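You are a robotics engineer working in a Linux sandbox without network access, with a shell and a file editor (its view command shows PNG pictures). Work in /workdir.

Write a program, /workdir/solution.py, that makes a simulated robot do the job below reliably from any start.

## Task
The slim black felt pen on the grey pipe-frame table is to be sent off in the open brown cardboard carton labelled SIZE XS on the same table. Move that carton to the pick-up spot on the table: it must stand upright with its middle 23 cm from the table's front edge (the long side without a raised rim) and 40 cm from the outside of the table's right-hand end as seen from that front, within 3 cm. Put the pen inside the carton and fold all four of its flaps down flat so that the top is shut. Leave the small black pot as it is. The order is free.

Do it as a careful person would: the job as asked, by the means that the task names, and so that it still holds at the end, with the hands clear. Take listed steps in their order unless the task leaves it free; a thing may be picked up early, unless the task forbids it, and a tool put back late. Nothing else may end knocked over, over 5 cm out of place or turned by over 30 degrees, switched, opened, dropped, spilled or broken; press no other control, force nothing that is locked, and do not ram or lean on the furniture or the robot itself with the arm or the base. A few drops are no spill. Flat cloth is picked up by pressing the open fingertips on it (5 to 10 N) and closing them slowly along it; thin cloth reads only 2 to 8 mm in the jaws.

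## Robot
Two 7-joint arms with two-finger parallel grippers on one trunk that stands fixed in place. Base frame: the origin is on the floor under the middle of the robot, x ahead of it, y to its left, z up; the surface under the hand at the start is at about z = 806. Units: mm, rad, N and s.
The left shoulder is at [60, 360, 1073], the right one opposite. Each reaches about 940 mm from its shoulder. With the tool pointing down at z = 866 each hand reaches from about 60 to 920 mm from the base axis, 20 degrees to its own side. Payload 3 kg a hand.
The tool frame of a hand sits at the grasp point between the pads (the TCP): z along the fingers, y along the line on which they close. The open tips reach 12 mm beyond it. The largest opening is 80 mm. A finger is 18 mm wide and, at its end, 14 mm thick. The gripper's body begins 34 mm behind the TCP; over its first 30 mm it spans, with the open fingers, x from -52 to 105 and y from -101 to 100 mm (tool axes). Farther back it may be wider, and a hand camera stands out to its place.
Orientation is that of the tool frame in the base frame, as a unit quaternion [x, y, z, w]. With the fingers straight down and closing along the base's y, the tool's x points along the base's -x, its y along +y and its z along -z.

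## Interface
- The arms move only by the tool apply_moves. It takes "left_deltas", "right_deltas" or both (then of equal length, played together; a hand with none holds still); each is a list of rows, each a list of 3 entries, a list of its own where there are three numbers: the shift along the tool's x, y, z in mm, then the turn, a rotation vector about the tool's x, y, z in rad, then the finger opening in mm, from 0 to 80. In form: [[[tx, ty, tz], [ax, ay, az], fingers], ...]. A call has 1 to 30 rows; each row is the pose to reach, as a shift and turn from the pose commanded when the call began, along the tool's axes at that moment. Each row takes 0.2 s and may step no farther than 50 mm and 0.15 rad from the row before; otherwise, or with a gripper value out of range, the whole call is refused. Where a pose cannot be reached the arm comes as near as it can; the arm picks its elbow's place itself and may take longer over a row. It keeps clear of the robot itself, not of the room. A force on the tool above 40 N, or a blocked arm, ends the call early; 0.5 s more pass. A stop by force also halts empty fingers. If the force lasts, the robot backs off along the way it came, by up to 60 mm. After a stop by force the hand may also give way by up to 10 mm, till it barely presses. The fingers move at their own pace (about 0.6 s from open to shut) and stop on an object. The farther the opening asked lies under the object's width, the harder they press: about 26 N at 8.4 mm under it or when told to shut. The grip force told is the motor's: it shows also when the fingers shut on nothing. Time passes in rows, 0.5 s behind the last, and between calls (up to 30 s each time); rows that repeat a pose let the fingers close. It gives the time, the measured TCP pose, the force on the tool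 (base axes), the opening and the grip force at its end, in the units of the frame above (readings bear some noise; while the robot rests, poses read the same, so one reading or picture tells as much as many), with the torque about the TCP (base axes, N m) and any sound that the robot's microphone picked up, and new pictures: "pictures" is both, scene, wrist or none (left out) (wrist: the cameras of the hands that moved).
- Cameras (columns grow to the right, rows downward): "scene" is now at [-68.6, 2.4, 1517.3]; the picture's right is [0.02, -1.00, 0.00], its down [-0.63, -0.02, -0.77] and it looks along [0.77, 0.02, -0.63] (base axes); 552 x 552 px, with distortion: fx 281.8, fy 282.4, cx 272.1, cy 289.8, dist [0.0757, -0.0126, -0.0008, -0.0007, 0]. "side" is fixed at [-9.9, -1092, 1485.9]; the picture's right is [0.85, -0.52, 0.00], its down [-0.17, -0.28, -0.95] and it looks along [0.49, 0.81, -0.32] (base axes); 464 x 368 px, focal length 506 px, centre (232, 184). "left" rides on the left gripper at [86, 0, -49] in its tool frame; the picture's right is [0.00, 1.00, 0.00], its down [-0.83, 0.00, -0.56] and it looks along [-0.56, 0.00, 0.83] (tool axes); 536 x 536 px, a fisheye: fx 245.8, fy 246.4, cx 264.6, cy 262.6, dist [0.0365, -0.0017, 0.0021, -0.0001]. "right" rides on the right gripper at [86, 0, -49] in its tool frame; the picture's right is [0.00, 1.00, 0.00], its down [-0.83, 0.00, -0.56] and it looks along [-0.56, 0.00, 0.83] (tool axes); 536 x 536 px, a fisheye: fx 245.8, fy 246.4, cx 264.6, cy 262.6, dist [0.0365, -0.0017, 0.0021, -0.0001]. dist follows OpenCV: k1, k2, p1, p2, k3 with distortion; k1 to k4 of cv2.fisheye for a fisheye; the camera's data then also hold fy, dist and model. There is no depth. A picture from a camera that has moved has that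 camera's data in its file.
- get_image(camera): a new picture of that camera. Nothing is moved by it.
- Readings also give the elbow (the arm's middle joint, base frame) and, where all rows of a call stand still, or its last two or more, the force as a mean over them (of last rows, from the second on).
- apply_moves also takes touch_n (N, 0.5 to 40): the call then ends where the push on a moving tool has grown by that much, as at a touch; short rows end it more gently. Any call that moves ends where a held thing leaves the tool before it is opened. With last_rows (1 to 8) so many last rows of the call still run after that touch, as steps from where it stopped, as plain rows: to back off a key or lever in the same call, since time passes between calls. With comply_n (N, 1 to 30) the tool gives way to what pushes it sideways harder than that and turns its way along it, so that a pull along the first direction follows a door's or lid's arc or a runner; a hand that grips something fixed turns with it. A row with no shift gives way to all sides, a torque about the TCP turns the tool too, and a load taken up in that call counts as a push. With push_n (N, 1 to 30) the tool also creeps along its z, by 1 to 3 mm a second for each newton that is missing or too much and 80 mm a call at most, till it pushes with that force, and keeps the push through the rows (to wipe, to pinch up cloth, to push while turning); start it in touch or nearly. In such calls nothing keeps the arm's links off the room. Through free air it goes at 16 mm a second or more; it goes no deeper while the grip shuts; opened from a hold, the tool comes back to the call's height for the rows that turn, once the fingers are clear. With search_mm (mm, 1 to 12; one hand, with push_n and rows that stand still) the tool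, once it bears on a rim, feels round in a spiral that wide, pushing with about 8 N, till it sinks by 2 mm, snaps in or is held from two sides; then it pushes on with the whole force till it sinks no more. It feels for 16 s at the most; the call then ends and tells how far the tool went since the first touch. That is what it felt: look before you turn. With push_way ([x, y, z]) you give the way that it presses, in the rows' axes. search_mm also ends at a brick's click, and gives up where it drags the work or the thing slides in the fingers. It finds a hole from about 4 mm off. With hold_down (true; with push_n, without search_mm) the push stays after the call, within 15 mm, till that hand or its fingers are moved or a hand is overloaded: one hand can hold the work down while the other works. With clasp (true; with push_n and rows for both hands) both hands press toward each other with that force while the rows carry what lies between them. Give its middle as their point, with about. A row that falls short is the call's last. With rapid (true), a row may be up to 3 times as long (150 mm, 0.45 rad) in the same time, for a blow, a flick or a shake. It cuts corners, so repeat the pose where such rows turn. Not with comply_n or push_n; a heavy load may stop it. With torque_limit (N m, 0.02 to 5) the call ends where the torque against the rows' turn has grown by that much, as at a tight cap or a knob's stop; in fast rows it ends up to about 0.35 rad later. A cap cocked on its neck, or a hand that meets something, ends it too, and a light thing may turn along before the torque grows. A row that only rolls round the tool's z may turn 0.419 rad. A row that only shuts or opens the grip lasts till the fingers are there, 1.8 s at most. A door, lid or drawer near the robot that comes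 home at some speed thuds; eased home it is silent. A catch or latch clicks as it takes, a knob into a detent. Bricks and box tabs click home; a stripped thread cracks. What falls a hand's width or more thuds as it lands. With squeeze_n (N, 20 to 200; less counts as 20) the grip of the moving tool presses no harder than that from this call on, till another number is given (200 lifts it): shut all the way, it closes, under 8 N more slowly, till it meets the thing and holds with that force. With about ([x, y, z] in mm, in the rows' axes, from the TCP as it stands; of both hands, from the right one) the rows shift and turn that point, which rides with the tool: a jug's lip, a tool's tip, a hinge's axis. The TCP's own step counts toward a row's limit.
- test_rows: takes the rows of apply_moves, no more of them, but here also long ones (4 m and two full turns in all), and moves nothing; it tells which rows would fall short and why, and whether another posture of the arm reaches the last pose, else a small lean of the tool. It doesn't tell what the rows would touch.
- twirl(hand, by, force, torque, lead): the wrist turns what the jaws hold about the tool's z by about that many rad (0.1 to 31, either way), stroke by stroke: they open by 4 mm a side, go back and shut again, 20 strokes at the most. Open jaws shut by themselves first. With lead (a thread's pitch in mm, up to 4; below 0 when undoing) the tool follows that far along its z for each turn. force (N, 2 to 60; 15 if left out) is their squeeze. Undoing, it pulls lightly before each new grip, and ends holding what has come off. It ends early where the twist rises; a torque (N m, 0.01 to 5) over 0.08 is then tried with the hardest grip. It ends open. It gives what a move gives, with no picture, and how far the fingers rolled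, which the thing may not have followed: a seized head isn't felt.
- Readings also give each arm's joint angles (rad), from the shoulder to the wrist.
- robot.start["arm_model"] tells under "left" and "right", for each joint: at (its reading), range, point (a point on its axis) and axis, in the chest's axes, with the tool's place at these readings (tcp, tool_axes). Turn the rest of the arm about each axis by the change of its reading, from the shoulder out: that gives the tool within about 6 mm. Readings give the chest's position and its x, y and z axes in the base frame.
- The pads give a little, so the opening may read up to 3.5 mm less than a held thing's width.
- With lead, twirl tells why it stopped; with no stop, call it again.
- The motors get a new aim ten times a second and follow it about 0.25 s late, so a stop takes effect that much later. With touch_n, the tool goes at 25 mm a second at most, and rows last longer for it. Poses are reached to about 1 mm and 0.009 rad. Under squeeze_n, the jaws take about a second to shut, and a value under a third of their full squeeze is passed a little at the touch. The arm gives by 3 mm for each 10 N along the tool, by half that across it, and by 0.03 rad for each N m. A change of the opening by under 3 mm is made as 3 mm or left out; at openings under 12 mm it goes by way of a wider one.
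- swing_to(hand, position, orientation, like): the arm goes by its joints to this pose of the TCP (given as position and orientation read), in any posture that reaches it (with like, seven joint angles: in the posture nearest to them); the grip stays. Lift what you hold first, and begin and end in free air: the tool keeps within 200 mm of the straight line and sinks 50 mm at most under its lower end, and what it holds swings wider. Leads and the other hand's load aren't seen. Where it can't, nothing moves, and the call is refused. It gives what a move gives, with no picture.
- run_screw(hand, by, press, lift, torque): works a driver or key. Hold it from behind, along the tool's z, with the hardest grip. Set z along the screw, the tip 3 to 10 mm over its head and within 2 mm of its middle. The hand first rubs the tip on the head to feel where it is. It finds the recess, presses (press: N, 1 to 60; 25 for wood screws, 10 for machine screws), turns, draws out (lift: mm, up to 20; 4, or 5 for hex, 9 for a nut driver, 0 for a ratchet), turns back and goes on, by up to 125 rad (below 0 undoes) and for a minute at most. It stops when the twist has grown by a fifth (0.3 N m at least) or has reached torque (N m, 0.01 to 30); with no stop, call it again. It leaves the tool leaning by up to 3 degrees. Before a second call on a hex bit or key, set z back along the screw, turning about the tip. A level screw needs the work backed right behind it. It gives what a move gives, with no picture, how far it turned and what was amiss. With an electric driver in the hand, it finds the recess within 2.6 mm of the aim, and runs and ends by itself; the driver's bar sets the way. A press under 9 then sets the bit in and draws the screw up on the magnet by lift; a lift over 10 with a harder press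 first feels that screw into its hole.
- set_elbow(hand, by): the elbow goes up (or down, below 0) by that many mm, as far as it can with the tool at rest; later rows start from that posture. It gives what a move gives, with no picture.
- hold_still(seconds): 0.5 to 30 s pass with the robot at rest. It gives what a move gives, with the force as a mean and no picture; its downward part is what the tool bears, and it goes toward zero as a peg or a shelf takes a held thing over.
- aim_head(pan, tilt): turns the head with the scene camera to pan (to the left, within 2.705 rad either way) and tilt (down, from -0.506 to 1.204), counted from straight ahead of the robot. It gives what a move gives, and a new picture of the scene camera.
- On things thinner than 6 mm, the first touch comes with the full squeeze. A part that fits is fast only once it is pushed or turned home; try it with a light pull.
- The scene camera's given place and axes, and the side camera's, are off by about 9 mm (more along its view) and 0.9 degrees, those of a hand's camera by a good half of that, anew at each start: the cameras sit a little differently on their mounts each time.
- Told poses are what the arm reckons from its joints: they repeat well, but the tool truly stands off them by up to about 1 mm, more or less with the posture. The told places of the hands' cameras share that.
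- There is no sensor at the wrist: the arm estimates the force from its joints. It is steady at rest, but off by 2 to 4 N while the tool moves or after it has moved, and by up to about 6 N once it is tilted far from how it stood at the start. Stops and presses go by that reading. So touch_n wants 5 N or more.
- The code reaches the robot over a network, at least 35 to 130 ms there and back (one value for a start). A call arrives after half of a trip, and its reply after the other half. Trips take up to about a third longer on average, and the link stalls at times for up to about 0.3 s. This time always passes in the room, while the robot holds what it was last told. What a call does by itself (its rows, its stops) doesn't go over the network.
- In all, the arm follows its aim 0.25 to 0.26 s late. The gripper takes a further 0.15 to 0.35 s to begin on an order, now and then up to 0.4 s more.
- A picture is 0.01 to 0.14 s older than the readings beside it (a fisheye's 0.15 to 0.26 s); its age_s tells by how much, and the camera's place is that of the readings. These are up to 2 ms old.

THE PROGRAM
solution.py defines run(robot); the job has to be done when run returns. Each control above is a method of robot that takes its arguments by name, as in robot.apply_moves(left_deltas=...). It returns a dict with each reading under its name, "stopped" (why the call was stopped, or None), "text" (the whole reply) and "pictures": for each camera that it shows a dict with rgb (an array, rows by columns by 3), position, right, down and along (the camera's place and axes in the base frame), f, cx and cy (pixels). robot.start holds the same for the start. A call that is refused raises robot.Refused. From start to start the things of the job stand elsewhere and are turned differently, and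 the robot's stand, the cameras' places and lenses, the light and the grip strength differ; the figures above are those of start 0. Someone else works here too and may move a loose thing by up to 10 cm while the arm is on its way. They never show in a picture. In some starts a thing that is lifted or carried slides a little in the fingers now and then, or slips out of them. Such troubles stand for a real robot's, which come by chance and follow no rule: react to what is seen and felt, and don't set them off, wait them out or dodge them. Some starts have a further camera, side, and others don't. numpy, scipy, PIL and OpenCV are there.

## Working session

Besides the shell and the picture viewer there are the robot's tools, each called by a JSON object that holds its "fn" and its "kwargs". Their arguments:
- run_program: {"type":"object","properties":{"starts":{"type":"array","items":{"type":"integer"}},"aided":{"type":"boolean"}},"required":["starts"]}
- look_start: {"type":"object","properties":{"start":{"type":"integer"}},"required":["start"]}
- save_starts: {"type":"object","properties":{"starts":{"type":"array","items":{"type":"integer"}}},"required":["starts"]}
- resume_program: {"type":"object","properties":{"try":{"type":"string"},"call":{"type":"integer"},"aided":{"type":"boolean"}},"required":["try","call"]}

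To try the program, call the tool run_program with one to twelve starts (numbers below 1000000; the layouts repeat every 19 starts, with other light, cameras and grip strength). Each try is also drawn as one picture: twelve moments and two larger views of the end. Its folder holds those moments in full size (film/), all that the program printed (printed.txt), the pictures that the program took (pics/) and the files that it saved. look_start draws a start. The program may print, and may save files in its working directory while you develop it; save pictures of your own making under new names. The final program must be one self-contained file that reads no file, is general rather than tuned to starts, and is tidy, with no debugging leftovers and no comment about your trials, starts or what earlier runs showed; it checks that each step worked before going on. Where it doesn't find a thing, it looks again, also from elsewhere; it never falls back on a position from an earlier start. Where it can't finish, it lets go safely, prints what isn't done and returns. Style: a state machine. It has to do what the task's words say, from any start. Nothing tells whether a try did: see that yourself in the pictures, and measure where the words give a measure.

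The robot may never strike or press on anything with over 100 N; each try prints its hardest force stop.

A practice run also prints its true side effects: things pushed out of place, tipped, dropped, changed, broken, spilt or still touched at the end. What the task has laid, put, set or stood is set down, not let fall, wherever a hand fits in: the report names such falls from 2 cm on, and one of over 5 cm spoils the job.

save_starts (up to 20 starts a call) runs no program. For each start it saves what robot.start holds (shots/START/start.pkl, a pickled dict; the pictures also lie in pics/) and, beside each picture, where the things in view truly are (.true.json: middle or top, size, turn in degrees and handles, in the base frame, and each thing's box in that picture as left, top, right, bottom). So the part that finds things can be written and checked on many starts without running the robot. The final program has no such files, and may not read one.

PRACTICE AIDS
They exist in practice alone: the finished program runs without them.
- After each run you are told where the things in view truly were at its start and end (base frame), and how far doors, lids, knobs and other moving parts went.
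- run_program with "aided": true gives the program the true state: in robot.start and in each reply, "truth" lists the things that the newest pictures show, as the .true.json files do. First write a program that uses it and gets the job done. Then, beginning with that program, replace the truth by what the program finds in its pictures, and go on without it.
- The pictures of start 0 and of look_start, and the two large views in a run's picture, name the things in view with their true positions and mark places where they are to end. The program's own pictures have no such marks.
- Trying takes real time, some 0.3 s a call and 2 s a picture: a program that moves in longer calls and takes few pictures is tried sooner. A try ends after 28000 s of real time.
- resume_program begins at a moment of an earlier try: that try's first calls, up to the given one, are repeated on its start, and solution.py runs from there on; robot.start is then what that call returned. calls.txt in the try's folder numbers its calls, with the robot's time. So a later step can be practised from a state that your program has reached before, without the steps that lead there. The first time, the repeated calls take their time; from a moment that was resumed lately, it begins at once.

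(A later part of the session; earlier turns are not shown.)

```bash
cd /workdir && cat src/c_pen.py src/d_hands.py
```

```text
# ---------------------------------------------------------------- the pen and the pot

@dataclass
class Pen:
    centre: np.ndarray
    yaw: float

    def differs(self, other, shift, twist):
        return (np.linalg.norm(self.centre - other.centre) > shift
                or abs((self.yaw - other.yaw + 90) % 180 - 90) > twist)


class DarkMap:
    """The table from above: where it shows, and where things darker than their surroundings lie on it."""
    CELL = 2.0

    def __init__(self, views, table, carton, height, widest, witnesses):
        inset = RIM_THICKNESS - 1.5 * (height - PEN_RADIUS)
        xs = np.arange(RIM_FRONT - 6, RIM_BACK - inset, self.CELL)
        ys = np.arange(RIM_RIGHT + inset, RIM_LEFT - inset, self.CELL)
        self.places = to_base(table, np.stack(np.meshgrid(xs, ys, [height], indexing="ij"), -1)[:, :, 0])
        contrast = np.where(carton.covers(self.places), 0.7, 0.85)
        block = np.ones((int(widest / self.CELL) | 1,) * 2, np.uint8)
        dark = seen = 0
        for view in views:
            pixels = view.project(self.places)
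            shows = view.sees(pixels) & ~carton.hides(view.eye, self.places)
            depth = cv2.morphologyEx(view.read(view.red, pixels), cv2.MORPH_BLACKHAT, block)
            dark, seen = dark + np.clip(2 * depth / contrast - 0.8, 0, 1) * shows, seen + shows
        self.dark = (dark / np.maximum(seen, witnesses)).astype(np.float32)
        self.seen = (seen > 0).astype(np.float32)

    def offsets(self, reach):
        steps = np.arange(-reach, reach + 1, self.CELL)
        return np.meshgrid(steps, steps, indexing="ij")

    def match(self, shape, around):
        """At each cell, how dark the seen part of a shape is, less how dark it is around the shape."""
        def total(image, weights):
            return cv2.filter2D(image, -1, weights.astype(np.float32), borderType=cv2.BORDER_CONSTANT)
        weights = shape - 0.6 * around * shape.sum() / around.sum()
        return total(self.dark, weights) / np.maximum(total(self.seen, shape), 0.75 * shape.sum())


def find_pen(views, table, carton):
    """The pen on the table or on the carton's floor, or None."""
    chart = DarkMap(views, table, carton, PEN_RADIUS, 40, 1)
    x, y = chart.offsets(90)
    best, pen = 0.0, None
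    for yaw in np.arange(0.0, 180.0, 5.0):
        cos, sin = np.cos(np.radians(yaw)), np.sin(np.radians(yaw))
        along, strip = np.abs(x * cos + y * sin), np.abs(y * cos - x * sin) < PEN_RADIUS - 1.5
        score = chart.match(strip & (along < PEN_LENGTH / 2), strip & (np.abs(along - 83) < 7))
        if score.max() > best:
            best, pen = score.max(), Pen(chart.places.reshape(-1, 3)[score.argmax()], yaw + table[2])
    find_pen.best = best
    if best < 0.55:
        return None
    near = np.abs((chart.places - pen.centre) @ turn("z", pen.yaw))
    near = (near[..., 0] < PEN_LENGTH / 2 + 12) & (near[..., 1] < 2 * PEN_RADIUS)
    places, weights = chart.places[near], chart.dark[near]
    axis = np.linalg.eigh(np.cov(places[:, :2].T, aweights=weights))[1][:, 1]
    return Pen(np.average(places, 0, weights), np.degrees(np.arctan2(axis[1], axis[0])))


def find_pot(views, table, carton):
    """The middle of the pot, or None."""
    chart = DarkMap(views, table, carton, POT_HEIGHT / 2, 130, 2)
    radius = np.hypot(*chart.offsets(70))
    score = chart.match(radius < POT_RADIUS, np.abs(radius - 64) < 6) * ~carton.covers(chart.places)
    find_pot.best = score.max()
    return chart.places[score > 0.97 * score.max()].mean(0) if score.max() > 0.5 else None


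# ---------------------------------------------------------------- the hands

DOWN = np.diag([-1.0, 1.0, -1.0])
SHOULDER = np.array([60.0, 360.0])
PARK = np.array([480.0, 330.0, 1290.0])
PARK_POSTURE = np.array([0.07, -0.39, 0.0, 1.92, 0.0, 1.62, 0.07])
OVER_FLAPS = 1165.0
OPEN, FINGER_TIP = 80.0, 12.0


@dataclass(frozen=True)
class Pose:
    """A tool pose, with the finger opening wanted on the way there (None: as before)."""
    place: np.ndarray
    axes: np.ndarray
    opening: float = None

    def at_height(self, height):
        return replace(self, place=np.array([self.place[0], self.place[1], height]))

    def raised(self, rise):
        return self.at_height(self.place[2] + rise)

    def turn_to(self, other):
        return Rotation.from_matrix(self.axes.T @ other.axes).as_rotvec()


def carton_pose(pose, place, axes, opening=None):
    """A tool pose that is given in the frame of a carton standing at `pose`."""
    return Pose(to_base(pose, place), turn("z", pose[2]) @ axes, opening)


class Arms:
    """Moves the hands through waypoints and keeps the latest readings."""

    def __init__(self, robot):
        self.robot, self.reading = robot, robot.start
        self.opening = dict.fromkeys(SIDE, OPEN)

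    def pose(self, hand):
        return Pose(np.array(self.reading[hand + "_position"], float),
                    Rotation.from_quat(self.reading[hand + "_orientation"]).as_matrix())

    def holds_pen(self, hand):
        return self.opening[hand] == 0 and PEN_RADIUS < self.reading[hand + "_width"] < 4 * PEN_RADIUS

    def move(self, step=40.0, touch=None, **paths):
        """True if all hands got to the end. With `touch`, they stop at a push of that many newtons."""
        stages = [tuple(self.pose(hand) for hand in paths)] + list(zip(*paths.values()))
        poses = {hand: [] for hand in paths}
        opening = dict(self.opening)
        for starts, ends in zip(stages, stages[1:]):
            count = max(max(np.linalg.norm(b.place - a.place) / step, np.linalg.norm(a.turn_to(b)) / 0.12)
                        for a, b in zip(starts, ends))
            for hand, a, b in zip(paths, starts, ends):
                if b.opening is not None:
                    opening[hand] = float(b.opening)
                poses[hand] += [Pose(a.place + share * (b.place - a.place),
                                     a.axes @ Rotation.from_rotvec(share * a.turn_to(b)).as_matrix(), opening[hand])
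                                for share in np.linspace(0, 1, int(count) + 2)[1:]]
        total = len(next(iter(poses.values())))
        return all(self.send({hand: poses[hand][first:first + 30] for hand in paths}, touch)
                   for first in range(0, total, 30))

    def send(self, poses, touch):
        call = {"touch_n": touch} if touch else {}
        for hand, path in poses.items():
            now = self.pose(hand)
            call[hand + "_deltas"] = [[((pose.place - now.place) @ now.axes).tolist(), now.turn_to(pose).tolist(),
                                       pose.opening] for pose in path]
            self.opening[hand] = path[-1].opening
        self.reading = self.robot.apply_moves(**call)
        return not self.reading["stopped"] and all(
            np.linalg.norm(self.pose(hand).place - path[-1].place) < 12 for hand, path in poses.items())

    def grip(self, hand, opening, rise=0.0):
        self.move(**{hand: [replace(self.pose(hand).raised(rise), opening=opening)] * 2})

    def feel_down(self, hand, height, touch=6):
        """Lower the hand gently, at most to that height. Gives the height where it touched, or None."""
        self.move(step=1.5, touch=touch, **{hand: [self.pose(hand).at_height(height)]})
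        return self.pose(hand).place[2] if self.reading["stopped"] else None

    def withdraw(self, place=PARK):
        """Both hands go straight up over the flaps, and then to a place on their own side."""
        low = {hand: self.pose(hand) for hand in SIDE if self.pose(hand).place[2] < OVER_FLAPS - 10}
        if low:
            self.move(step=30, **{hand: [pose.at_height(OVER_FLAPS)] for hand, pose in low.items()})
        self.move(**{hand: [Pose(place * [1, side, 1], DOWN, None if self.holds_pen(hand) else OPEN)]
                     for hand, side in SIDE.items()})

    def park(self):
        self.withdraw()
        for hand, side in SIDE.items():
            if np.abs(self.reading[hand + "_joint angles"] - PARK_POSTURE).max() > 0.3:
                self.reading = self.robot.swing_to(hand=hand, position=(PARK * [1, side, 1]).tolist(),
                                                   orientation=[0, 1, 0, 0], like=PARK_POSTURE.tolist())


# ---------------------------------------------------------------- grasping the pen

# The hand leans so that its camera stays clear of the carton's front wall when the pen lies level.
PEN_LEAN = turn("y", 13) @ DOWN
GRASP_HEIGHT = 15.5


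def obstacles(table, carton, pot):
    """Points on the upper edges of everything that stands on the table."""
    rim = table_outline(10)[0]
    rim = rim[rim[:, 2] > 0]
    rim[:, :2] = np.clip(rim[:, :2], [0, RIM_RIGHT + RIM_THICKNESS], np.array([RIM_BACK, RIM_LEFT]) - RIM_THICKNESS)
    points = [to_base(table, rim), to_base(carton.pose, carton.outline(10)[0])]
    if pot is not None:
        ring = np.radians(np.arange(0, 360, 20))
        points.append(pot + np.c_[POT_RADIUS * np.cos(ring), POT_RADIUS * np.sin(ring), 0 * ring + POT_HEIGHT / 2])
    return np.concatenate(points)


def clearance(pose, points):
    """The least gap between the points and a hand that comes straight down to that pose."""
    rises = np.arange(0.0, 351.0, 50.0)[:, None, None] * UP
    x, y, z = np.moveaxis((points - pose.place - rises) @ pose.axes, -1, 0)
    fingers, body = (-9, 9, pose.opening / 2 + 16, FINGER_TIP), (-52, 35, 101, -34)
    camera, wrist = (35, 105, 28, -40), (-70, 70, 70, -115)
    return min(np.max([back - x, x - front, np.abs(y) - side, z - end], 0).min()
               for back, front, side, end in (fingers, body, camera, wrist))


def plan_grasp(pen, points, axes_now):
    """A pose with the pen between the fingers and the hand clear of the points, or None."""
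    yaws = [yaw for yaw in pen.yaw % 180 + np.array([-180, 0]) if abs(yaw) < 150]
    choices = []
    for yaw, along, across in grid(yaws, [0, -15, 15, -28, 28], [0, -12, 12, -24, 24]):
        place = pen.centre + turn("z", yaw) @ [along, across, 0]
        pose = Pose(place, turn("z", yaw) @ PEN_LEAN, OPEN).at_height(TABLE_Z + GRASP_HEIGHT)
        gap = clearance(pose, points)
        twist = Rotation.from_matrix(axes_now.T @ pose.axes).magnitude()
        if gap > 4:
            choices.append((min(gap, 22) - 0.3 * abs(along) - 0.25 * abs(across) - 2 * twist, pose))
    return max(choices, key=lambda choice: choice[0])[1] if choices else None


# ---------------------------------------------------------------- moving the carton and its flaps

CLASP_HEIGHT = CARTON_HEIGHT - 18
CLASP_REACH = 755.0


def at_end_wall(hand, pose, spread, height, wall=None):
    """The open fingers flat along an end wall of the carton: the hand's own, unless `wall` is the other side."""
    side = SIDE[hand]
    axes = turn("x", -10 * side) @ turn("z", -90 * side) @ DOWN
    return carton_pose(pose, [0, (wall or side) * spread, height], axes, OPEN)


@dataclass(frozen=True)
class Fold:
    """How a hand folds a flap: its fingers hook behind the free edge and follow it round the hinge."""
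    flap: Flap
    hand: str
    yaw: float
    lean_range: tuple
    opening: float = 0.0
    sideways: float = 0.0

    def hook(self, pose, angle, away=0.0, back=0.0):
        flap = self.flap
        lean = np.clip(angle - 100, *self.lean_range)
        axes = Rotation.from_rotvec(lean * flap.axis, degrees=True).as_matrix() @ turn("z", self.yaw) @ DOWN
        slant = angle - 90 - lean
        finger_angle = angle - max(slant, 0)
        behind = 9 * np.cos(np.radians(min(slant, 0))) + 2 + away
        tip = (flap.hinge + flap.length * flap.direction(angle) + [0, self.sideways, 0]
               - 22 * flap.direction(finger_angle) + behind * flap.direction(finger_angle + 90))
        if self.opening:
            tip -= (self.opening / 2 + 7) * np.sign(axes[:, 1] @ flap.outward) * axes[:, 1]
        return carton_pose(pose, tip - (FINGER_TIP + back) * axes[:, 2], axes, self.opening)

    def press(self, pose):
        """Where the shut fingers touch the flap when it lies flat."""
        place = self.flap.hinge + 85 * self.flap.direction(0) + (FINGER_TIP + 1) * UP
        return carton_pose(pose, place, turn("z", self.yaw) @ DOWN, 0.0)


FOLDS = (Fold(FLAPS[0], "left", -90, (5, 60)), Fold(FLAPS[1], "right", 90, (5, 60)),
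         Fold(FLAPS[2], "right", 90, (-10, -10), OPEN, -110), Fold(FLAPS[3], "right", 0, (0, 25)))
```

```bash
cd /workdir && cat src/e_job.py exp/hook.py
```

```text
# ---------------------------------------------------------------- the job

class Job:
    """A state machine: each state is a method that returns the next one.

    Every action ends in `survey`, which looks at the result; `choose` then picks what is still
    to be done, so a step that did not work, or that somebody undid, is simply done again.
    """
    TRIES = {"survey": 40, "choose": 50, "look_around": 9, "move_carton": 8, "fold_flap": 10}
    LOOKOUTS = np.array([[590.0, 180.0, 1230.0], [430.0, 500.0, 1200.0], [660.0, 330.0, 1200.0]])

    def __init__(self, robot):
        self.robot, self.arms, self.sight = robot, Arms(robot), Sight()
        self.visits = collections.Counter()
        self.views = []
        self.carton = self.pen = self.pot = self.grasp = None
        self.pen_hand = "left"
        self.packed = False
        self.shut = set()

    def run(self):
        state = self.survey
        while state:
            self.visits[state.__name__] += 1
            if self.visits[state.__name__] > self.TRIES.get(state.__name__, 6):
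                state = self.give_up
            try:
                state = state()
            except self.robot.Refused as refusal:
                state = None if state == self.give_up else self.retry(f"a call was refused: {refusal}")
        self.report()

    # ------------------------------------------------------------ helpers

    def retry(self, trouble):
        print(f"Looking again, as {trouble}.")
        return self.survey

    def take(self, cameras):
        return [self.sight.view(camera, self.robot.get_image(camera=camera)["pictures"][camera])
                for camera in cameras]

    def look(self):
        """Find the carton with all cameras. False if it does not show."""
        self.views = self.take(CAMERAS)
        carton = self.sight.find(self.views, self.shut)
        self.carton = carton or self.carton
        return carton is not None

    def carton_stayed(self):
        return not has_moved(*self.take(["scene"]), self.carton)

    def spot(self):
        table = self.sight.table
        return np.array([*to_base(table, PICK_UP_SPOT)[:2], table[2]])

    def off_spot(self):
        return np.linalg.norm((self.carton.pose - self.spot())[:2])

    def plan(self, carton):
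        return plan_grasp(self.pen, obstacles(self.sight.table, carton, self.pot), self.arms.pose(self.pen_hand).axes)

    def sweep(self, fold, start, end):
        """Swing a flap from one angle down to another."""
        hand, pose = fold.hand, self.carton.pose
        ready = fold.hook(pose, start, away=18, back=45)
        arc = [fold.hook(pose, angle) for angle in np.linspace(start, end, int((start - end) / 7) + 2)]
        return (self.arms.move(**{hand: [ready.at_height(max(ready.place[2], OVER_FLAPS)), ready]})
                and self.carton_stayed()
                and self.arms.move(step=15, **{hand: [fold.hook(pose, start, away=18)] + arc}))

    def set_pen_down(self, pose):
        """Lower the pen onto the level surface that `pose` would hold it on, and let go once it rests."""
        hand, arms = self.pen_hand, self.arms
        arms.move(step=20, touch=12, **{hand: [pose.raised(20)]})
        for touch in (6, 12):
            if not arms.holds_pen(hand) or arms.pose(hand).place[2] > pose.place[2] + 70:
                return False
            arms.feel_down(hand, pose.place[2] - 6, touch)
            if arms.pose(hand).place[2] < pose.place[2] + 6:
                arms.grip(hand, OPEN / 2, rise=1)
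                return True
        return False

    # ------------------------------------------------------------ states: looking and choosing

    def survey(self):
        self.arms.park()
        if not self.look():
            return self.look_around
        self.shut &= {flap.name for flap, angle in zip(FLAPS, self.carton.angles) if angle < 20}
        if not self.packed:
            pot = find_pot(self.views, self.sight.table, self.carton)
            self.pot = self.pot if pot is None else pot
        return self.choose

    def look_around(self):
        print("Looking from elsewhere.")
        self.arms.withdraw(self.LOOKOUTS[(self.visits["look_around"] - 1) % len(self.LOOKOUTS)])
        self.arms.reading = self.robot.aim_head(pan=0.0, tilt=0.75)
        return self.choose if self.look() else self.look_around

    def choose(self):
        if not self.shut and self.off_spot() > 12:
            return self.move_carton
        if self.arms.holds_pen(self.pen_hand):
            return self.carry_pen
        if not self.packed:
            self.pen = find_pen(self.views, self.sight.table, self.carton)
            if self.pen is None:
                return self.look_around
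            if not self.carton.covers(self.pen.centre):
                return self.reach_pen
            self.packed = True
        if len(self.shut) < len(FLAPS):
            return self.fold_flap
        return self.move_carton if self.off_spot() > 16 else None

    # ------------------------------------------------------------ states: the carton

    def move_carton(self):
        """Slide the carton between both hands: from inside while it is open, else from outside.

        If one hand cannot reach it, the other one first draws it toward that hand's side.
        """
        free, firm = (195.0, 169.0) if self.shut else (120.0, 144.5)
        hands, wall, goal = list(SIDE), None, self.spot()
        for hand, side in SIDE.items():
            ahead, aside = at_end_wall(hand, self.carton.pose, firm, 0).place[:2] * [1, side] - SHOULDER
            if np.hypot(ahead, aside) > CLASP_REACH and not self.shut:
                lacking = abs(aside) - np.sqrt(max(CLASP_REACH ** 2 - ahead ** 2, 0))
                hands, wall = [other for other in SIDE if other != hand], side
                goal = self.carton.pose + [0, side * (lacking + 25), 0]

        def move(stages, **how):
            return self.arms.move(**how, **{hand: [at_end_wall(hand, *stage, wall) for stage in stages]
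                                            for hand in hands})

        self.arms.opening.update(dict.fromkeys(hands, OPEN))
        if not move([(self.carton.pose, max(free, 135), OVER_FLAPS - TABLE_Z)]):
            return self.retry("the hands did not get over the carton")
        before = self.carton.pose
        if self.look() and np.abs(self.carton.pose - before).max() > 15:
            return self.retry("the carton is not where it was")
        for height in (CARTON_HEIGHT + 45, CLASP_HEIGHT):
            if not move([(self.carton.pose, free, height)], step=10, touch=10):
                return self.retry("the hands met something at the carton")
            if not self.carton_stayed():
                return self.retry("the carton is not where it was")
        start = self.carton.pose
        take_hold = [(start, spread, CLASP_HEIGHT) for spread in np.linspace(free, firm, 5)[1:]]
        slide = [(start + (goal - start) * (1 - np.cos(phase)) / 2, firm, CLASP_HEIGHT)
                 for phase in np.linspace(0, np.pi, 23)[1:]]
        let_go = [(goal, spread, CLASP_HEIGHT) for spread in np.linspace(firm, free, 4)]
        if not move(take_hold + slide + let_go):
            return self.retry("the carton did not slide freely")
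        move([(goal, max(free, 135), OVER_FLAPS - TABLE_Z)], step=30)
        return self.survey

    def fold_flap(self):
        fold, angle = next((fold, angle) for fold, angle in zip(FOLDS, self.carton.angles)
                           if fold.flap.name not in self.shut)
        hand, arms, flat = fold.hand, self.arms, fold.press(self.carton.pose)
        if angle > 30:
            if not self.sweep(fold, angle, 25):
                return self.retry(f"the hand did not get the {fold.flap.name} flap over")
            way = [replace(arms.pose(hand).raised(15), opening=0.0)]
        else:
            way = [flat.at_height(OVER_FLAPS)]
        touched = arms.move(step=15, **{hand: way + [flat.raised(65), flat.raised(9)]}) and \
            arms.feel_down(hand, flat.place[2] - 8)
        if not touched or touched > flat.place[2] + 5:
            return self.retry(f"the {fold.flap.name} flap was not felt to lie flat")
        self.shut.add(fold.flap.name)
        return self.survey

    # ------------------------------------------------------------ states: the pen

    def reach_pen(self):
        """Come down over the pen, looking at it again on the way."""
        self.pen_hand = hand = "left" if to_frame(self.carton.pose, self.pen.centre)[1] > 0 else "right"
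        self.grasp = self.plan(self.carton)
        if self.grasp is None:
            return self.make_room
        self.arms.move(**{hand: [self.grasp.at_height(OVER_FLAPS)]})
        for rise, touch in ((130, None), (45, 10)):
            if not self.arms.move(step=25, touch=touch, **{hand: [self.grasp.raised(rise)]}):
                return self.retry("the hand did not get over the pen")
            pen = find_pen(self.take([hand]), self.sight.table, self.carton)
            if pen is None or pen.differs(self.pen, 20, 12):
                return self.retry("the pen is not where it was")
            self.pen = pen
            grasp = self.plan(self.carton)
            if grasp is None or np.linalg.norm(grasp.turn_to(self.grasp)) > 0.5:
                grasp = self.grasp
            self.grasp = grasp
        return self.pick_pen

    def make_room(self):
        """Stand the side flap up if it hangs over the way to the pen."""
        index = list(SIDE).index(self.pen_hand)
        angles = np.where(np.arange(4) == index, 95.0, self.carton.angles)
        if self.carton.angles[index] > 110 and self.plan(replace(self.carton, angles=angles)):
            self.sweep(FOLDS[index], self.carton.angles[index], 95)
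            return self.survey
        return self.give_up

    def pick_pen(self):
        hand, arms = self.pen_hand, self.arms
        arms.move(step=4, touch=8, **{hand: [self.grasp.raised(30), self.grasp]})
        if arms.pose(hand).place[2] > self.grasp.place[2] + 4:
            return self.retry("the hand met something over the pen")
        arms.grip(hand, 0.0)
        if not arms.holds_pen(hand):
            arms.grip(hand, OPEN)
            return self.retry("the fingers missed the pen")
        return self.carry_pen

    def carry_pen(self):
        """Bring the pen beside the carton, low over the table, and then up to the height of its top."""
        hand, side, pose = self.pen_hand, SIDE[self.pen_hand], self.carton.pose
        here = self.arms.pose(hand)
        beside = side * to_frame(pose, here.place)[1] > HALF_LENGTH + 80
        lifted = here.at_height(max(here.place[2], TABLE_Z + RIM_HEIGHT + 35 if beside else OVER_FLAPS))
        flap, angle = FLAPS[side < 0], self.carton.angles[int(side < 0)]
        top = max(CARTON_HEIGHT, flap.hinge_height + flap.length * flap.direction(angle)[2])
        gate = carton_pose(pose, [12, side * 400, top + 55], PEN_LEAN)
        below = gate.at_height(lifted.place[2])
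        self.arms.move(step=20, **{hand: [lifted, replace(below, axes=here.axes), below, gate]})
        if not self.arms.holds_pen(hand):
            return self.retry("the pen slipped out of the fingers")
        if np.linalg.norm(self.arms.pose(hand).place - gate.place) > 12 or not self.carton_stayed():
            return self.retry("the way into the carton has changed")
        return self.place_pen

    def place_pen(self):
        hand, arms = self.pen_hand, self.arms
        rest = carton_pose(self.carton.pose, [12, 38 * SIDE[hand], CARTON_FLOOR + GRASP_HEIGHT], PEN_LEAN)
        gate = arms.pose(hand)
        over = rest.at_height(gate.place[2])
        if not arms.move(step=20, **{hand: [over]}) or not self.carton_stayed():
            return self.retry("the pen did not get over the carton")
        arms.reading = self.robot.set_elbow(hand=hand, by=100)
        if not self.set_pen_down(rest):
            return self.retry("the pen did not get to the carton's floor")
        arms.move(step=25, **{hand: [rest.raised(40), replace(over, opening=OPEN)]})
        pen = find_pen(self.take([hand]), self.sight.table, self.carton)
        self.packed = pen is not None and bool(self.carton.covers(pen.centre))
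        arms.move(**{hand: [gate]})
        return self.survey

    # ------------------------------------------------------------ the end

    def give_up(self):
        """Put the pen back if it is still held, and take the hands away."""
        hand = self.pen_hand
        if self.arms.holds_pen(hand):
            self.arms.withdraw()
            back = replace(self.grasp, opening=None)
            self.arms.move(**{hand: [back.at_height(OVER_FLAPS)]})
            self.set_pen_down(back)
        self.arms.park()

    def report(self):
        missing = [] if self.packed else ["the pen is not in the carton"]
        missing += [f"the {flap.name} flap is not shut" for flap in FLAPS if flap.name not in self.shut]
        if self.carton is None:
            missing.append("the carton was not found")
        elif self.off_spot() > 25:
            missing.append(f"the carton is {self.off_spot():.0f} mm from the pick-up spot")
        print("Not done: " + "; ".join(missing) + "." if missing else
              f"Done: the shut carton with the pen stands {self.off_spot():.0f} mm from the pick-up spot.")


def run(robot):
    Job(robot).run()


# development log
import pickle as _pk
_log = open("log.txt", "w")
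np.set_printoptions(precision=1, suppress=True, linewidth=200)
def _say(*a): print(*a, file=_log, flush=True)
def _wrap(cls, name, after):
    f = getattr(cls, name)
    def g(self, *a, **k):
        r = f(self, *a, **k); after(self, r, *a, **k); return r
    g.__name__ = name; setattr(cls, name, g)
_wrap(Arms, "send", lambda s, r, p, t: _say("   t=%.1f" % s.reading["clock"], r, (s.reading["stopped"] or "")[:90], *[f"{h} {s.pose(h).place} err {s.pose(h).place - p[h][-1].place} F {s.reading[h + '_force']} w {s.reading[h + '_width']} q {np.array(s.reading[h + '_joint angles'])}" for h in p]))
_wrap(Sight, "find", lambda s, r, *a: _say("   look", r, np.round(s.shares, 2).tolist(), s.table))
_hm = has_moved
def has_moved(*a):
    r = _hm(*a); _say("   moved", r, has_moved.ratio); return r
_fp = find_pen
def find_pen(*a):
    r = _fp(*a); _say("   pen", r, "%.2f" % find_pen.best); return r
for _n in "survey look_around choose move_carton fold_flap reach_pen make_room pick_pen carry_pen place_pen give_up rake_pen".split():
    if hasattr(Job, _n): _wrap(Job, _n, lambda s, r, _n=_n: _say(_n, "->", getattr(r, "__name__", r)))
```

```bash
cd /workdir && ls runs | tail -25; grep -v "^   t=" runs/013_start53/log.txt | cut -c1-220 | head -50; echo ------; grep -v "^   t=" runs/013_start52/log.txt | cut -c1-220 | head -80
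```

```text
010_start28
010_start31
010_start33
011_start38
011_start50
012_start38
012_start39
012_start40
012_start41
012_start42
012_start43
012_start44
012_start45
013_start43
013_start46
013_start47
013_start48
013_start49
013_start51
013_start52
013_start53
013_start54
013_start55
013_start56
013_start57
   look None [0.2, 0.56] None
survey -> look_around
   look Carton(pose=array([ 720.2, -164.9,    0. ]), angles=array([196.6, 196.5, 113.8, 114.1])) [0.7, 0.74] [ 396.8 -448.3   -0. ]
look_around -> choose
choose -> move_carton
   look Carton(pose=array([ 723.1, -165.6,   -0.3]), angles=array([197.7, 196.1, 235.6, 110.1])) [0.67, 0.7] [ 400.4 -448.6    0. ]
   moved False (np.float32(0.6633392), array([0., 0., 0.]))
   moved False (np.float32(0.67703193), array([0., 0., 0.]))
move_carton -> survey
   look Carton(pose=array([ 719.8, -124.9,    0.1]), angles=array([196.9, 196. , 115.6, 111.6])) [0.65, 0.67] [ 399.9 -447.9   -0.1]
survey -> choose
choose -> move_carton
   look Carton(pose=array([ 725.7, -125.8,   -0. ]), angles=array([197.1, 196.5, 117.2, 111.7])) [0.45, 0.65] [ 399.1 -448.7   -0.2]
   moved False (np.float32(0.6153147), array([-4.,  0.,  0.]))
   moved False (np.float32(0.61192316), array([-4.,  0.,  0.]))
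move_carton -> survey
   look Carton(pose=array([629. , -47.9,   0. ]), angles=array([197.9, 196.9, 112.7, 115.8])) [0.65, 0.71] [ 399.4 -449.2   -0.1]
survey -> choose
   pen Pen(centre=array([499.8, 324. , 812.5]), yaw=np.float64(-175.9264587605971)) 0.92
choose -> reach_pen
   pen Pen(centre=array([505.2, 327.7, 812.5]), yaw=np.float64(-176.61941122067003)) 0.99
   pen Pen(centre=array([504.3, 327.7, 812.5]), yaw=np.float64(-176.59248829196292)) 0.99
reach_pen -> pick_pen
pick_pen -> carry_pen
   moved False (np.float32(0.7815305), array([4., 0., 0.]))
carry_pen -> place_pen
   moved False (np.float32(0.8367463), array([4., 0., 0.]))
   pen Pen(centre=array([646. ,  -4.5, 812.5]), yaw=np.float64(-179.5774681015823)) 0.74
place_pen -> survey
   look Carton(pose=array([628.5, -47.8,  -0. ]), angles=array([197.9, 196.7, 114. , 118.8])) [0.67, 0.7] [ 399.8 -449.3   -0.1]
survey -> choose
choose -> fold_flap
   moved False (np.float32(0.7810996), array([0., 0., 0.]))
fold_flap -> survey
   look Carton(pose=array([629.6, -49.3,  -0.2]), angles=array([ -0. , 196.9, 114.4, 119.4])) [0.68, 0.75] [ 399.9 -449.5   -0. ]
survey -> choose
choose -> fold_flap
   moved False (np.float32(0.72734994), array([0., 0., 0.]))
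fold_flap -> survey
   look Carton(pose=array([629.6, -48.6,  -0.2]), angles=array([ -0. ,  -0. , 113.8, 119.7])) [0.64, 0.78] [ 399.9 -449.5   -0. ]
survey -> choose
choose -> fold_flap
   moved False (np.float32(0.6802001), array([4., 0., 0.]))
fold_flap -> survey
   look Carton(pose=array([630.2, -48.9,  -0.2]), angles=array([ -0. ,   0. ,   0. , 119.7])) [0.66, 0.7] [ 400.1 -449.6    0. ]
survey -> choose
choose -> fold_flap
   moved False (np.float32(0.78451604), array([0., 0., 0.]))
fold_flap -> survey
   look Carton(pose=array([629.8, -49.1,  -0.2]), angles=array([-0., -0.,  0.,  0.])) [0.69, 0.71] [ 400.  -449.4    0. ]
------
   look Carton(pose=array([ 534.8, -171.8,    0.2]), angles=array([195.5, 195.9, 112.1, 115.3])) [0.47, 0.73] [ 372.3 -453.4    1.2]
survey -> choose
choose -> move_carton
   look Carton(pose=array([ 541.6, -171.7,   -0.1]), angles=array([205.6, 204.1, 120.7, 115.9])) [0.57, 0.54] [ 377.  -451.6    1.2]
   moved False (np.float32(0.89875364), array([-4.,  0.,  0.]))
   moved False (np.float32(0.8614086), array([-12.,   0.,   0.]))
move_carton -> survey
   look Carton(pose=array([589.6, -46.8,   1. ]), angles=array([195.4, 196.3, 112.5, 115.1])) [0.48, 0.67] [ 377.1 -452.8    1.1]
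survey -> choose
   pen Pen(centre=array([458.8, 565. , 812.5]), yaw=np.float64(-178.66387379205867)) 0.84
choose -> reach_pen
   pen Pen(centre=array([476.8, 565.9, 812.5]), yaw=np.float64(179.45622569193003)) 0.99
   pen Pen(centre=array([526.4, 512.8, 812.5]), yaw=np.float64(-177.1429097623047)) 0.99
reach_pen -> survey
   look Carton(pose=array([590.5, -48. ,   0.9]), angles=array([195.3, 196.2, 112.5, 115.3])) [0.52, 0.64] [ 377.2 -453.4    1.1]
survey -> choose
   pen Pen(centre=array([513.7, 513.5, 812.5]), yaw=np.float64(-174.04915008815632)) 0.78
choose -> reach_pen
   pen Pen(centre=array([530. , 514. , 812.5]), yaw=np.float64(-176.4644640997131)) 0.96
   pen Pen(centre=array([528.7, 515.5, 812.5]), yaw=np.float64(-177.25902780607024)) 0.98
reach_pen -> pick_pen
pick_pen -> carry_pen
carry_pen -> survey
   look Carton(pose=array([590.1, -47.9,   0.8]), angles=array([195.6, 196.1, 114.3, 115.1])) [0.5, 0.66] [ 377.2 -453.6    1.1]
survey -> choose
   pen Pen(centre=array([550.8, 439.1, 812.5]), yaw=np.float64(-177.2606026849082)) 0.85
choose -> reach_pen
   pen Pen(centre=array([565.3, 441.2, 812.5]), yaw=np.float64(-178.62241930993255)) 0.98
   pen Pen(centre=array([564.2, 441.5, 812.5]), yaw=np.float64(-179.09974252600463)) 0.98
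reach_pen -> pick_pen
pick_pen -> carry_pen
   moved False (np.float32(0.8199334), array([-8.,  0.,  0.]))
carry_pen -> place_pen
   moved False (np.float32(0.8098826), array([-4.,  0.,  0.]))
   pen Pen(centre=array([605.7,  -3.3, 812.5]), yaw=np.float64(-179.1332883231073)) 0.99
place_pen -> survey
   look Carton(pose=array([590.3, -47.6,   0.8]), angles=array([195.8, 195.8, 114.4, 115.3])) [0.48, 0.69] [ 377.4 -453.6    1.1]
survey -> choose
choose -> fold_flap
   moved False (np.float32(0.84519273), array([-8.,  0.,  0.]))
fold_flap -> survey
   look Carton(pose=array([593.6, -49.5,   0.5]), angles=array([  0. , 195.5, 113.1, 116.6])) [0.52, 0.69] [ 377.6 -453.3    1.1]
survey -> choose
choose -> fold_flap
   moved False (np.float32(0.87421066), array([-8.,  0.,  0.]))
fold_flap -> survey
   look Carton(pose=array([593.7, -46.6,   0.6]), angles=array([  0. ,  -0. , 112.3, 116.9])) [0.5, 0.72] [ 377.8 -453.     1.1]
survey -> choose
choose -> fold_flap
   moved False (np.float32(0.8635837), array([-4.,  0.,  0.]))
fold_flap -> survey
   look Carton(pose=array([593.6, -47.1,   0.6]), angles=array([  0. ,  -0. ,   0. , 117.1])) [0.52, 0.6] [ 377.5 -452.7    1.1]
survey -> choose
choose -> fold_flap
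   moved False (np.float32(0.80220634), array([-8.,  0.,  0.]))
fold_flap -> survey
   look Carton(pose=array([592.3, -48.9,   0.6]), angles=array([-0., -0.,  0.,  0.])) [0.53, 0.57] [ 377.5 -452.7    1. ]
survey -> choose
choose -> None
```

```bash
cd /workdir && grep -n -B12 -A3 "carry_pen -> survey\|place_pen -> survey" runs/013_start43/log.txt | cut -c1-200 | head -70; echo; echo -----; grep -n -B8 -A1 "carry_pen -> survey" runs/013_start52/log.txt | cut -c1-200; ls runs/013_start43; cat runs/013_start43/printed.txt
```

```text
18-choose -> reach_pen
19-   t=38.4 True  left [ 404.   516.  1166.2] err [0.6 1.5 1.2] F [1.2, -2.4, 1.6] w 80.0 q [ 0.3 -0.8 -0.5  2.5 -0.5  1.2 -2.4]
20-   t=40.8 True  left [403.  514.1 951.3] err [-0.4 -0.4 -0.2] F [1.2, -0.9, 1.2] w 80.0 q [ 0.3 -0.5 -0.8  2.9 -0.8  0.6 -2.3]
21-   pen Pen(centre=array([421.3, 526.5, 812.5]), yaw=np.float64(-140.46281082124864)) 0.93
22-   t=45.3 True  left [399.2 508.4 866.8] err [-0.5 -0.2  0.3] F [0.2, -1.8, 2.0] w 80.0 q [ 0.3 -0.1 -0.9  2.9 -0.8  0.1 -2.2]
23-   pen Pen(centre=array([418.5, 524.7, 812.5]), yaw=np.float64(-140.36454375998488)) 0.98
24-reach_pen -> pick_pen
25-   t=49.0 True  left [407.6 515.5 821.2] err [ 0.6  0.3 -0.3] F [1.0, -1.2, 2.4] w 80.0 q [ 0.1  0.2 -0.6  2.9 -0.4 -0.1 -2.5]
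26-   t=50.8 True  left [407.5 514.7 821.2] err [-0.1 -0.8  0. ] F [1.9, -0.8, 1.8] w 12.4 q [ 0.1  0.2 -0.6  2.9 -0.4 -0.1 -2.5]
27-pick_pen -> carry_pen
28-   t=57.3 True  left [591.7 296.6 928.9] err [-0.1  0.3  0.9] F [0.9, -0.1, 0.5] w 12.4 q [ 1.   0.3 -0.9  2.2  0.   0.8 -1.2]
29-   t=61.3 False stopped in row 17 (left hand): the held thing left the tool; the commanded pose is now the left [ 592.1  296.5 1013.8] err [  0.3   0.2 -63.2] F [-0.6, -2.1, -0.5] w 0.0 q [ 1.1  0.
30:carry_pen -> survey
31-   t=63.1 True  left [ 592.5  297.  1165.1] err [0.4 0.5 0.1] F [0.0, -0.6, 0.0] w 0.0 q [ 1.2  0.2 -1.2  1.7  0.1  1.6  0. ]
32-   t=65.4 True  left [ 480.2  329.1 1289.2] err [ 0.2 -0.9 -0.8] F [-0.2, 0.0, 0.7] w 80.0 q [ 1.1 -0.6 -0.7  1.9 -0.4  1.7  0.4] right [ 479.4 -329.9 1290.1] err [-0.6  0.1  0.1] F [0.2, 1.7, -0.3
33-   look Carton(pose=array([ 578.9, -103.9,   -0.3]), angles=array([198. , 197.6, 115.1, 115. ])) [0.86, 0.75] [ 349.5 -499.9   -0.2]
--
45-pick_pen -> carry_pen
46-   t=87.9 True  left [ 593.9  296.6 1076.6] err [ 0.7  0.6 -0.4] F [1.4, -1.3, -0.3] w 12.4 q [0.1 0.1 0.  1.9 0.  1.4 0.1]
47-   moved False (np.float32(0.67207813), array([0., 0., 0.]))
48-carry_pen -> place_pen
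49-   t=92.5 True  left [ 592.   -65.8 1077.4] err [0.9 0.2 0.8] F [0.4, 0.3, 0.3] w 12.4 q [0.5 0.6 0.2 1.2 0.  1.5 0.7]
50-   moved False (np.float32(0.7214691), array([0., 0., 0.]))
51-   t=103.3 True  left [591.  -66.3 846.9] err [-0.1 -0.3 -0.6] F [0.6, -0.4, 1.9] w 12.4 q [ 0.5  0.8  0.2  1.5 -0.   1.1  0.6]
52-   t=107.2 False stopped in row 16 (left hand): the force on the tool changed by as much as was asked; the  left [592.  -66.6 828.4] err [ 1.  -0.3  6.9] F [0.3, -0.9, 1.9] w 12.4 q [ 0.5  0.8  0.2
53-   t=108.6 True  left [592.1 -66.6 829.2] err [ 0.1  0.  -0.2] F [0.7, -0.8, 1.3] w 40.2 q [ 0.5  0.8  0.2  1.5 -0.   1.1  0.6]
54-   t=111.6 True  left [ 590.   -65.6 1076.2] err [-1.1  0.4 -0.4] F [0.4, -2.0, 0.9] w 80.0 q [0.5 0.6 0.2 1.2 0.  1.5 0.7]
55-   pen Pen(centre=array([597.4, -63. , 812.5]), yaw=np.float64(179.9500354122503)) 0.90
56-   t=114.8 True  left [ 593.2  296.9 1076.8] err [-0.7  0.3  0.2] F [1.4, -2.1, 1.4] w 80.0 q [0.1 0.1 0.  1.9 0.  1.4 0.1]
57:place_pen -> survey
58-   t=115.9 True  left [ 593.7  296.8 1165.1] err [ 0.5 -0.1  0.1] F [-0.2, -1.5, 1.1] w 80.0 q [0.1 0.1 0.  1.7 0.  1.6 0.1]
59-   t=117.5 True  left [ 480.6  329.7 1290. ] err [ 0.6 -0.3  0. ] F [0.6, -1.9, 0.2] w 80.0 q [ 0.1 -0.4  0.   1.9  0.   1.6  0.1] right [ 480.4 -330.7 1289.8] err [ 0.4 -0.7 -0.2] F [0.7, -1.2, 0.
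60-   look Carton(pose=array([ 578.6, -104.1,   -0.2]), angles=array([197.9, 197.7, 114.7, 115. ])) [0.87, 0.76] [ 349.4 -500.1   -0.2]

-----
33-   pen Pen(centre=array([530. , 514. , 812.5]), yaw=np.float64(-176.4644640997131)) 0.96
34-   t=54.1 True  left [530.3 515.2 865.8] err [ 0.3  1.2 -0.7] F [-1.1, -0.4, 1.4] w 80.2 q [ 0.1  0.3 -0.4  2.2  0.1  0.8 -0.3]
35-   pen Pen(centre=array([528.7, 515.5, 812.5]), yaw=np.float64(-177.25902780607024)) 0.98
36-reach_pen -> pick_pen
37-   t=57.5 True  left [528.  515.6 821.3] err [-0.7  0.1 -0.2] F [-0.3, 0.5, 1.6] w 80.2 q [ 0.1  0.4 -0.4  2.3  0.1  0.7 -0.3]
38-   t=59.1 True  left [528.  515.6 821.3] err [0. 0. 0.] F [-0.2, 0.5, 1.6] w 12.5 q [ 0.1  0.4 -0.4  2.3  0.1  0.7 -0.3]
39-pick_pen -> carry_pen
40-   t=62.0 False stopped in row 12 (left hand): the held thing left the tool; the commanded pose is now the left [572.2 409.1 927.8] err [ -23.7   57.  -149.2] F [-0.5, 1.7, -0.3] w 0.0 q [ 0.2  0.2
41:carry_pen -> survey
42-   t=64.2 True  left [ 571.4  408.5 1166. ] err [-0.8 -0.6  1. ] F [-0.4, 0.1, -0.7] w 0.0 q [ 0.2 -0.  -0.3  1.8 -0.   1.6 -0. ]
calls.txt
film
film.png
log.txt
pics
printed.txt
solution.py
Looking again, as the pen slipped out of the fingers.
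Done: the shut carton with the pen stands 3 mm from the pick-up spot.
```

```bash
cd /workdir && ls runs/013_start52/pics | head -12; cat t_looks.py; cat t_see.py; ls shots | tr '\n' ' '; nproc; for s in 43 46 47 48 49 51 52 53 54 55 56 57; do echo -n "$s ($((s%19))): "; grep "look " runs/013_start$s/log.txt | tail -1 | sed 's/.*\]))//' ; done
```

```text
000_left.json
000_left.png
000_right.json
000_right.png
000_scene.json
000_scene.png
000_side.json
000_side.png
002_scene.json
002_scene.png
003_left.json
003_left.png
exec(open('t_see.py').read().split("if __name__")[0])
E=[]
for f in sys.argv[1:]:
    rec=pickle.load(open(f,'rb')); s=int(f.split('start')[1].split('/')[0]); S=Sight(); shut=[]
    print(f)
    for i,r in enumerate(rec):
        if r['tag'] in('pen hover','lifted'): continue
        if 'shut' in r['tag']: shut.append(r['tag'].split()[0])
        t0=time.time(); views=[S.view(k,r['pictures'][k]) for k in CAMERAS]
        DBG=[]; c=S.find(views,shut); e=report(r['tag'],S,c,r['truth'],cam.GOAL[s%19],time.time()-t0)
        o=''
        for k,an,sc in DBG[-4:]:
            near=abs(an-r['truth'][FLAPS[k].name+' flap']['now'])<15; j=np.where(near,0,sc).argmax()
            o+='  %s true %.2f other %.2f@%d'%(FLAPS[k].name,sc[near].max(),sc[j],an[j])
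        print('                 ',o)
        if c: E.append(e); draw(views,S,c,f'v/fit{s}_{i}.png')
print('mean',np.mean(E,0),'std',np.std(E,0))
import sys,time,pickle,glob,os
exec(open('src/a_head.py').read()+open('src/b_see.py').read()+open('src/c_pen.py').read())
import cam
from PIL import Image
np.set_printoptions(precision=1,suppress=True,linewidth=200)
cam.GOAL.update({7:(630,-100),11:(580,-50)})
def draw(views,S,c,name,z=1.2):
    out=[]
    st=np.concatenate([S.known,c.pose,c.angles])
    for v in views:
        im=cv2.resize(np.array(v.picture['rgb']),None,fx=z,fy=z,interpolation=cv2.INTER_CUBIC)
        for k,(px,n,pl) in enumerate(S.edges(v,st)):
            sh=v.sees(px)&~c.hides(v.eye,pl)
            for p in px[sh]: cv2.circle(im,(int(round((p[0]+.5)*z-.5)),int(round((p[1]+.5)*z-.5))),1,(255,0,0) if k==0 else (0,255,0),-1)
        out.append(im[:int(536*z),:int(536*z)])
    im=np.hstack(out)
    if name: Image.fromarray(im).save(name)
    return im
def report(tag,S,c,T,g,dt):
    if c is None: print(tag,'NONE',np.round(S.shares,2)); return
    t=T['packing carton']; a=np.array([T[f.name+' flap']['now'] for f in FLAPS])
    goal=to_base(S.table,PICK_UP_SPOT)[:2]
    e=c.pose-[t['centre'][0],t['centre'][1],t['yaw']+90]
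    print(f'{tag:>14}','carton',e,'goal',goal-g,round(S.table[2],1),'flaps',c.angles-a,'shares %.2f %.2f'%tuple(S.shares),'%.1fs'%dt)
    return np.r_[e,goal-g]
if __name__=='__main__':
    E=[]
    for s in map(int,sys.argv[1:]):
        d=cam.load(s); S=Sight(); t0=time.time()
        views=[S.view(k,d['pictures'][k]) for k in CAMERAS]
        c=S.find(views,()); e=report(str(s),S,c,cam.truth(s),cam.GOAL[s%19],time.time()-t0)
        if c: draw(views,S,c,f'v/fit{s}.png'); E.append(e)
    print('mean',np.mean(E,0),'std',np.std(E,0))
0 1 10 11 12 13 14 15 16 17 18 2 3 4 5 6 7 8 9 2
43 (5):  [0.88, 0.6] [ 349.  -500.2   -0.2]
46 (8):  [0.88, 0.64] [ 349.7 -451.    -0.1]
47 (9):  [0.68, 0.7] [ 401.3 -401.4   -0.1]
48 (10):  [0.73, 0.64] [ 396.9 -450.8   -0.4]
49 (11):  [0.67, 0.68] [ 352.3 -449.5    0.3]
51 (13):  [0.85, 0.63] [ 348.1 -450.3   -0.2]
52 (14):  [0.53, 0.57] [ 377.5 -452.7    1. ]
53 (15):  [0.69, 0.71] [ 400.  -449.4    0. ]
54 (16):  [0.69, 0.66] [ 401.  -501.5   -0. ]
55 (17):  [0.85, 0.55] [ 349.8 -501.    -0. ]
56 (18):  [0.65, 0.71] [ 397.3 -451.2   -0.2]
57 (0):  [0.62, 0.69] [ 400.5 -401.2    0. ]
```

```bash
cd /workdir && grep "look " runs/013_start49/log.txt | cut -c1-200; ls runs/013_start52/pics | grep png | tr '\n' ' '; cat runs/013_start52/pics/002_scene.json; echo; cat runs/013_start52/pics/003_left.json; echo; cat cam.py | head -40
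```

```text
   look Carton(pose=array([ 647. , -223.3,    0.4]), angles=array([194. , 196.3, 114.5, 109.2])) [0.57, 0.69] [ 358.4 -437.8    0.6]
   look Carton(pose=array([ 655.2, -219. ,    0.7]), angles=array([193. , 204.1, 118.4, 111.9])) [0.28, 0.58] [ 360.3 -442.1    0.4]
   look Carton(pose=array([581.5, -35.2,   1. ]), angles=array([197.4, 197.1, 110.7, 115.1])) [0.42, 0.72] [ 356.  -443.2    0.4]
   look Carton(pose=array([582.5, -35.7,   0.7]), angles=array([197.4, 196.9, 113.4, 115.2])) [0.44, 0.74] [ 355.  -443.7    0.4]
   look Carton(pose=array([583. , -36.9,   0.6]), angles=array([  0. , 197. , 113. , 114.9])) [0.5, 0.75] [ 353.9 -444.7    0.3]
   look Carton(pose=array([583.3, -35.9,   0.6]), angles=array([ -0. ,   0. , 112.2, 116.2])) [0.67, 0.8] [ 353.2 -447.5    0.3]
   look Carton(pose=array([582.7, -36.2,   0.5]), angles=array([ -0. ,   0. ,  -0. , 116.1])) [0.68, 0.67] [ 352.7 -448.8    0.3]
   look Carton(pose=array([582.5, -37.3,   0.4]), angles=array([0., 0., 0., 0.])) [0.67, 0.68] [ 352.3 -449.5    0.3]
000_left.png 000_right.png 000_scene.png 000_side.png 002_scene.png 003_left.png 004_right.png 007_scene.png 008_left.png 009_right.png 012_scene.png 014_scene.png 020_scene.png 021_left.png 022_right.png 026_left.png 028_left.png 032_scene.png 033_left.png 034_right.png 038_left.png 040_left.png 048_scene.png 049_left.png 050_right.png 054_left.png 056_left.png 062_scene.png 064_scene.png 072_left.png 077_scene.png 078_left.png 079_right.png 082_scene.png 091_scene.png 092_left.png 093_right.png 095_scene.png 105_scene.png 106_left.png 107_right.png 109_scene.png 116_scene.png 117_left.png 118_right.png 120_scene.png 127_scene.png 128_left.png 129_right.png {"position": [-68.0, 1.2, 1518.8], "right": [0.0134, -0.9999, -0.0001], "down": [-0.6211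, -0.0083, -0.7837], "along": [0.7836, 0.0106, -0.6211], "f": 254.9, "cx": 272.1, "cy": 289.8, "fy": 255.4, "dist": [0.0757, -0.0126, -0.0008, -0.0007, 0], "model": "radial", "age_s": 0.022}
{"position": [393.3, 330.9, 1337.7], "right": [0.0004, 1.0, 0.0011], "down": [0.8261, -0.001, 0.5635], "along": [0.5635, 0.0007, -0.8261], "f": 245.8, "cx": 264.6, "cy": 262.6, "fy": 246.4, "dist": [0.0365, -0.0017, 0.0021, -0.0001], "model": "fisheye", "age_s": 0.227}
import numpy as np, cv2, pickle, json, glob
def project(c,P):
    P=np.asarray(P,float); d=P-np.asarray(c['position'])
    x=d@np.asarray(c['right']); y=d@np.asarray(c['down']); z=d@np.asarray(c['along'])
    fy=c.get('fy',c['f']); k=c.get('dist',[0]*5)
    if c.get('model')=='fisheye':
        r=np.hypot(x,y)+1e-9; t=np.arctan2(r,z); t2=t*t
        s=t*(1+t2*(k[0]+t2*(k[1]+t2*(k[2]+t2*k[3]))))/r
        u,v=x*s,y*s
    else:
        z=np.maximum(z,1e-3); a,b=x/z,y/z; r2=np.minimum(a*a+b*b,4)
        g=1+r2*(k[0]+r2*(k[1]+r2*k[4]))
        u=a*g+2*k[2]*a*b+k[3]*(r2+2*a*a); v=b*g+k[2]*(r2+2*b*b)+2*k[3]*a*b
    return np.stack([c['f']*u+c['cx'],fy*v+c['cy']],-1)
def ortho(c,z,x0=250,x1=1000,y0=-550,y1=850,res=2):
    xs=np.arange(x1,x0,-res); ys=np.arange(y1,y0,-res)
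    Y,X=np.meshgrid(ys,xs); uv=project(c,np.stack([X,Y,np.full(X.shape,z)],-1)).astype(np.float32)
    return cv2.remap(c['rgb'],uv[...,0],uv[...,1],cv2.INTER_LINEAR)
def load(s): return pickle.load(open(f'shots/{s}/start.pkl','rb'))
def truth(s):
    T={}
    for f in glob.glob(f'shots/{s}/pics/*.true.json'):
        for t in json.load(open(f))['things']: T[t['name']]=t
    return T
GOAL={0:(630,0),1:(630,-50),2:(630,-50),3:(580,-100),4:(630,-100),5:(580,-100),6:(630,-50),8:(580,-50),9:(630,0),10:(630,-50),12:(630,-50),13:(580,-50),14:(580,-50),15:(630,-50),16:(630,-100),17:(580,-100),18:(630,-50)}
```

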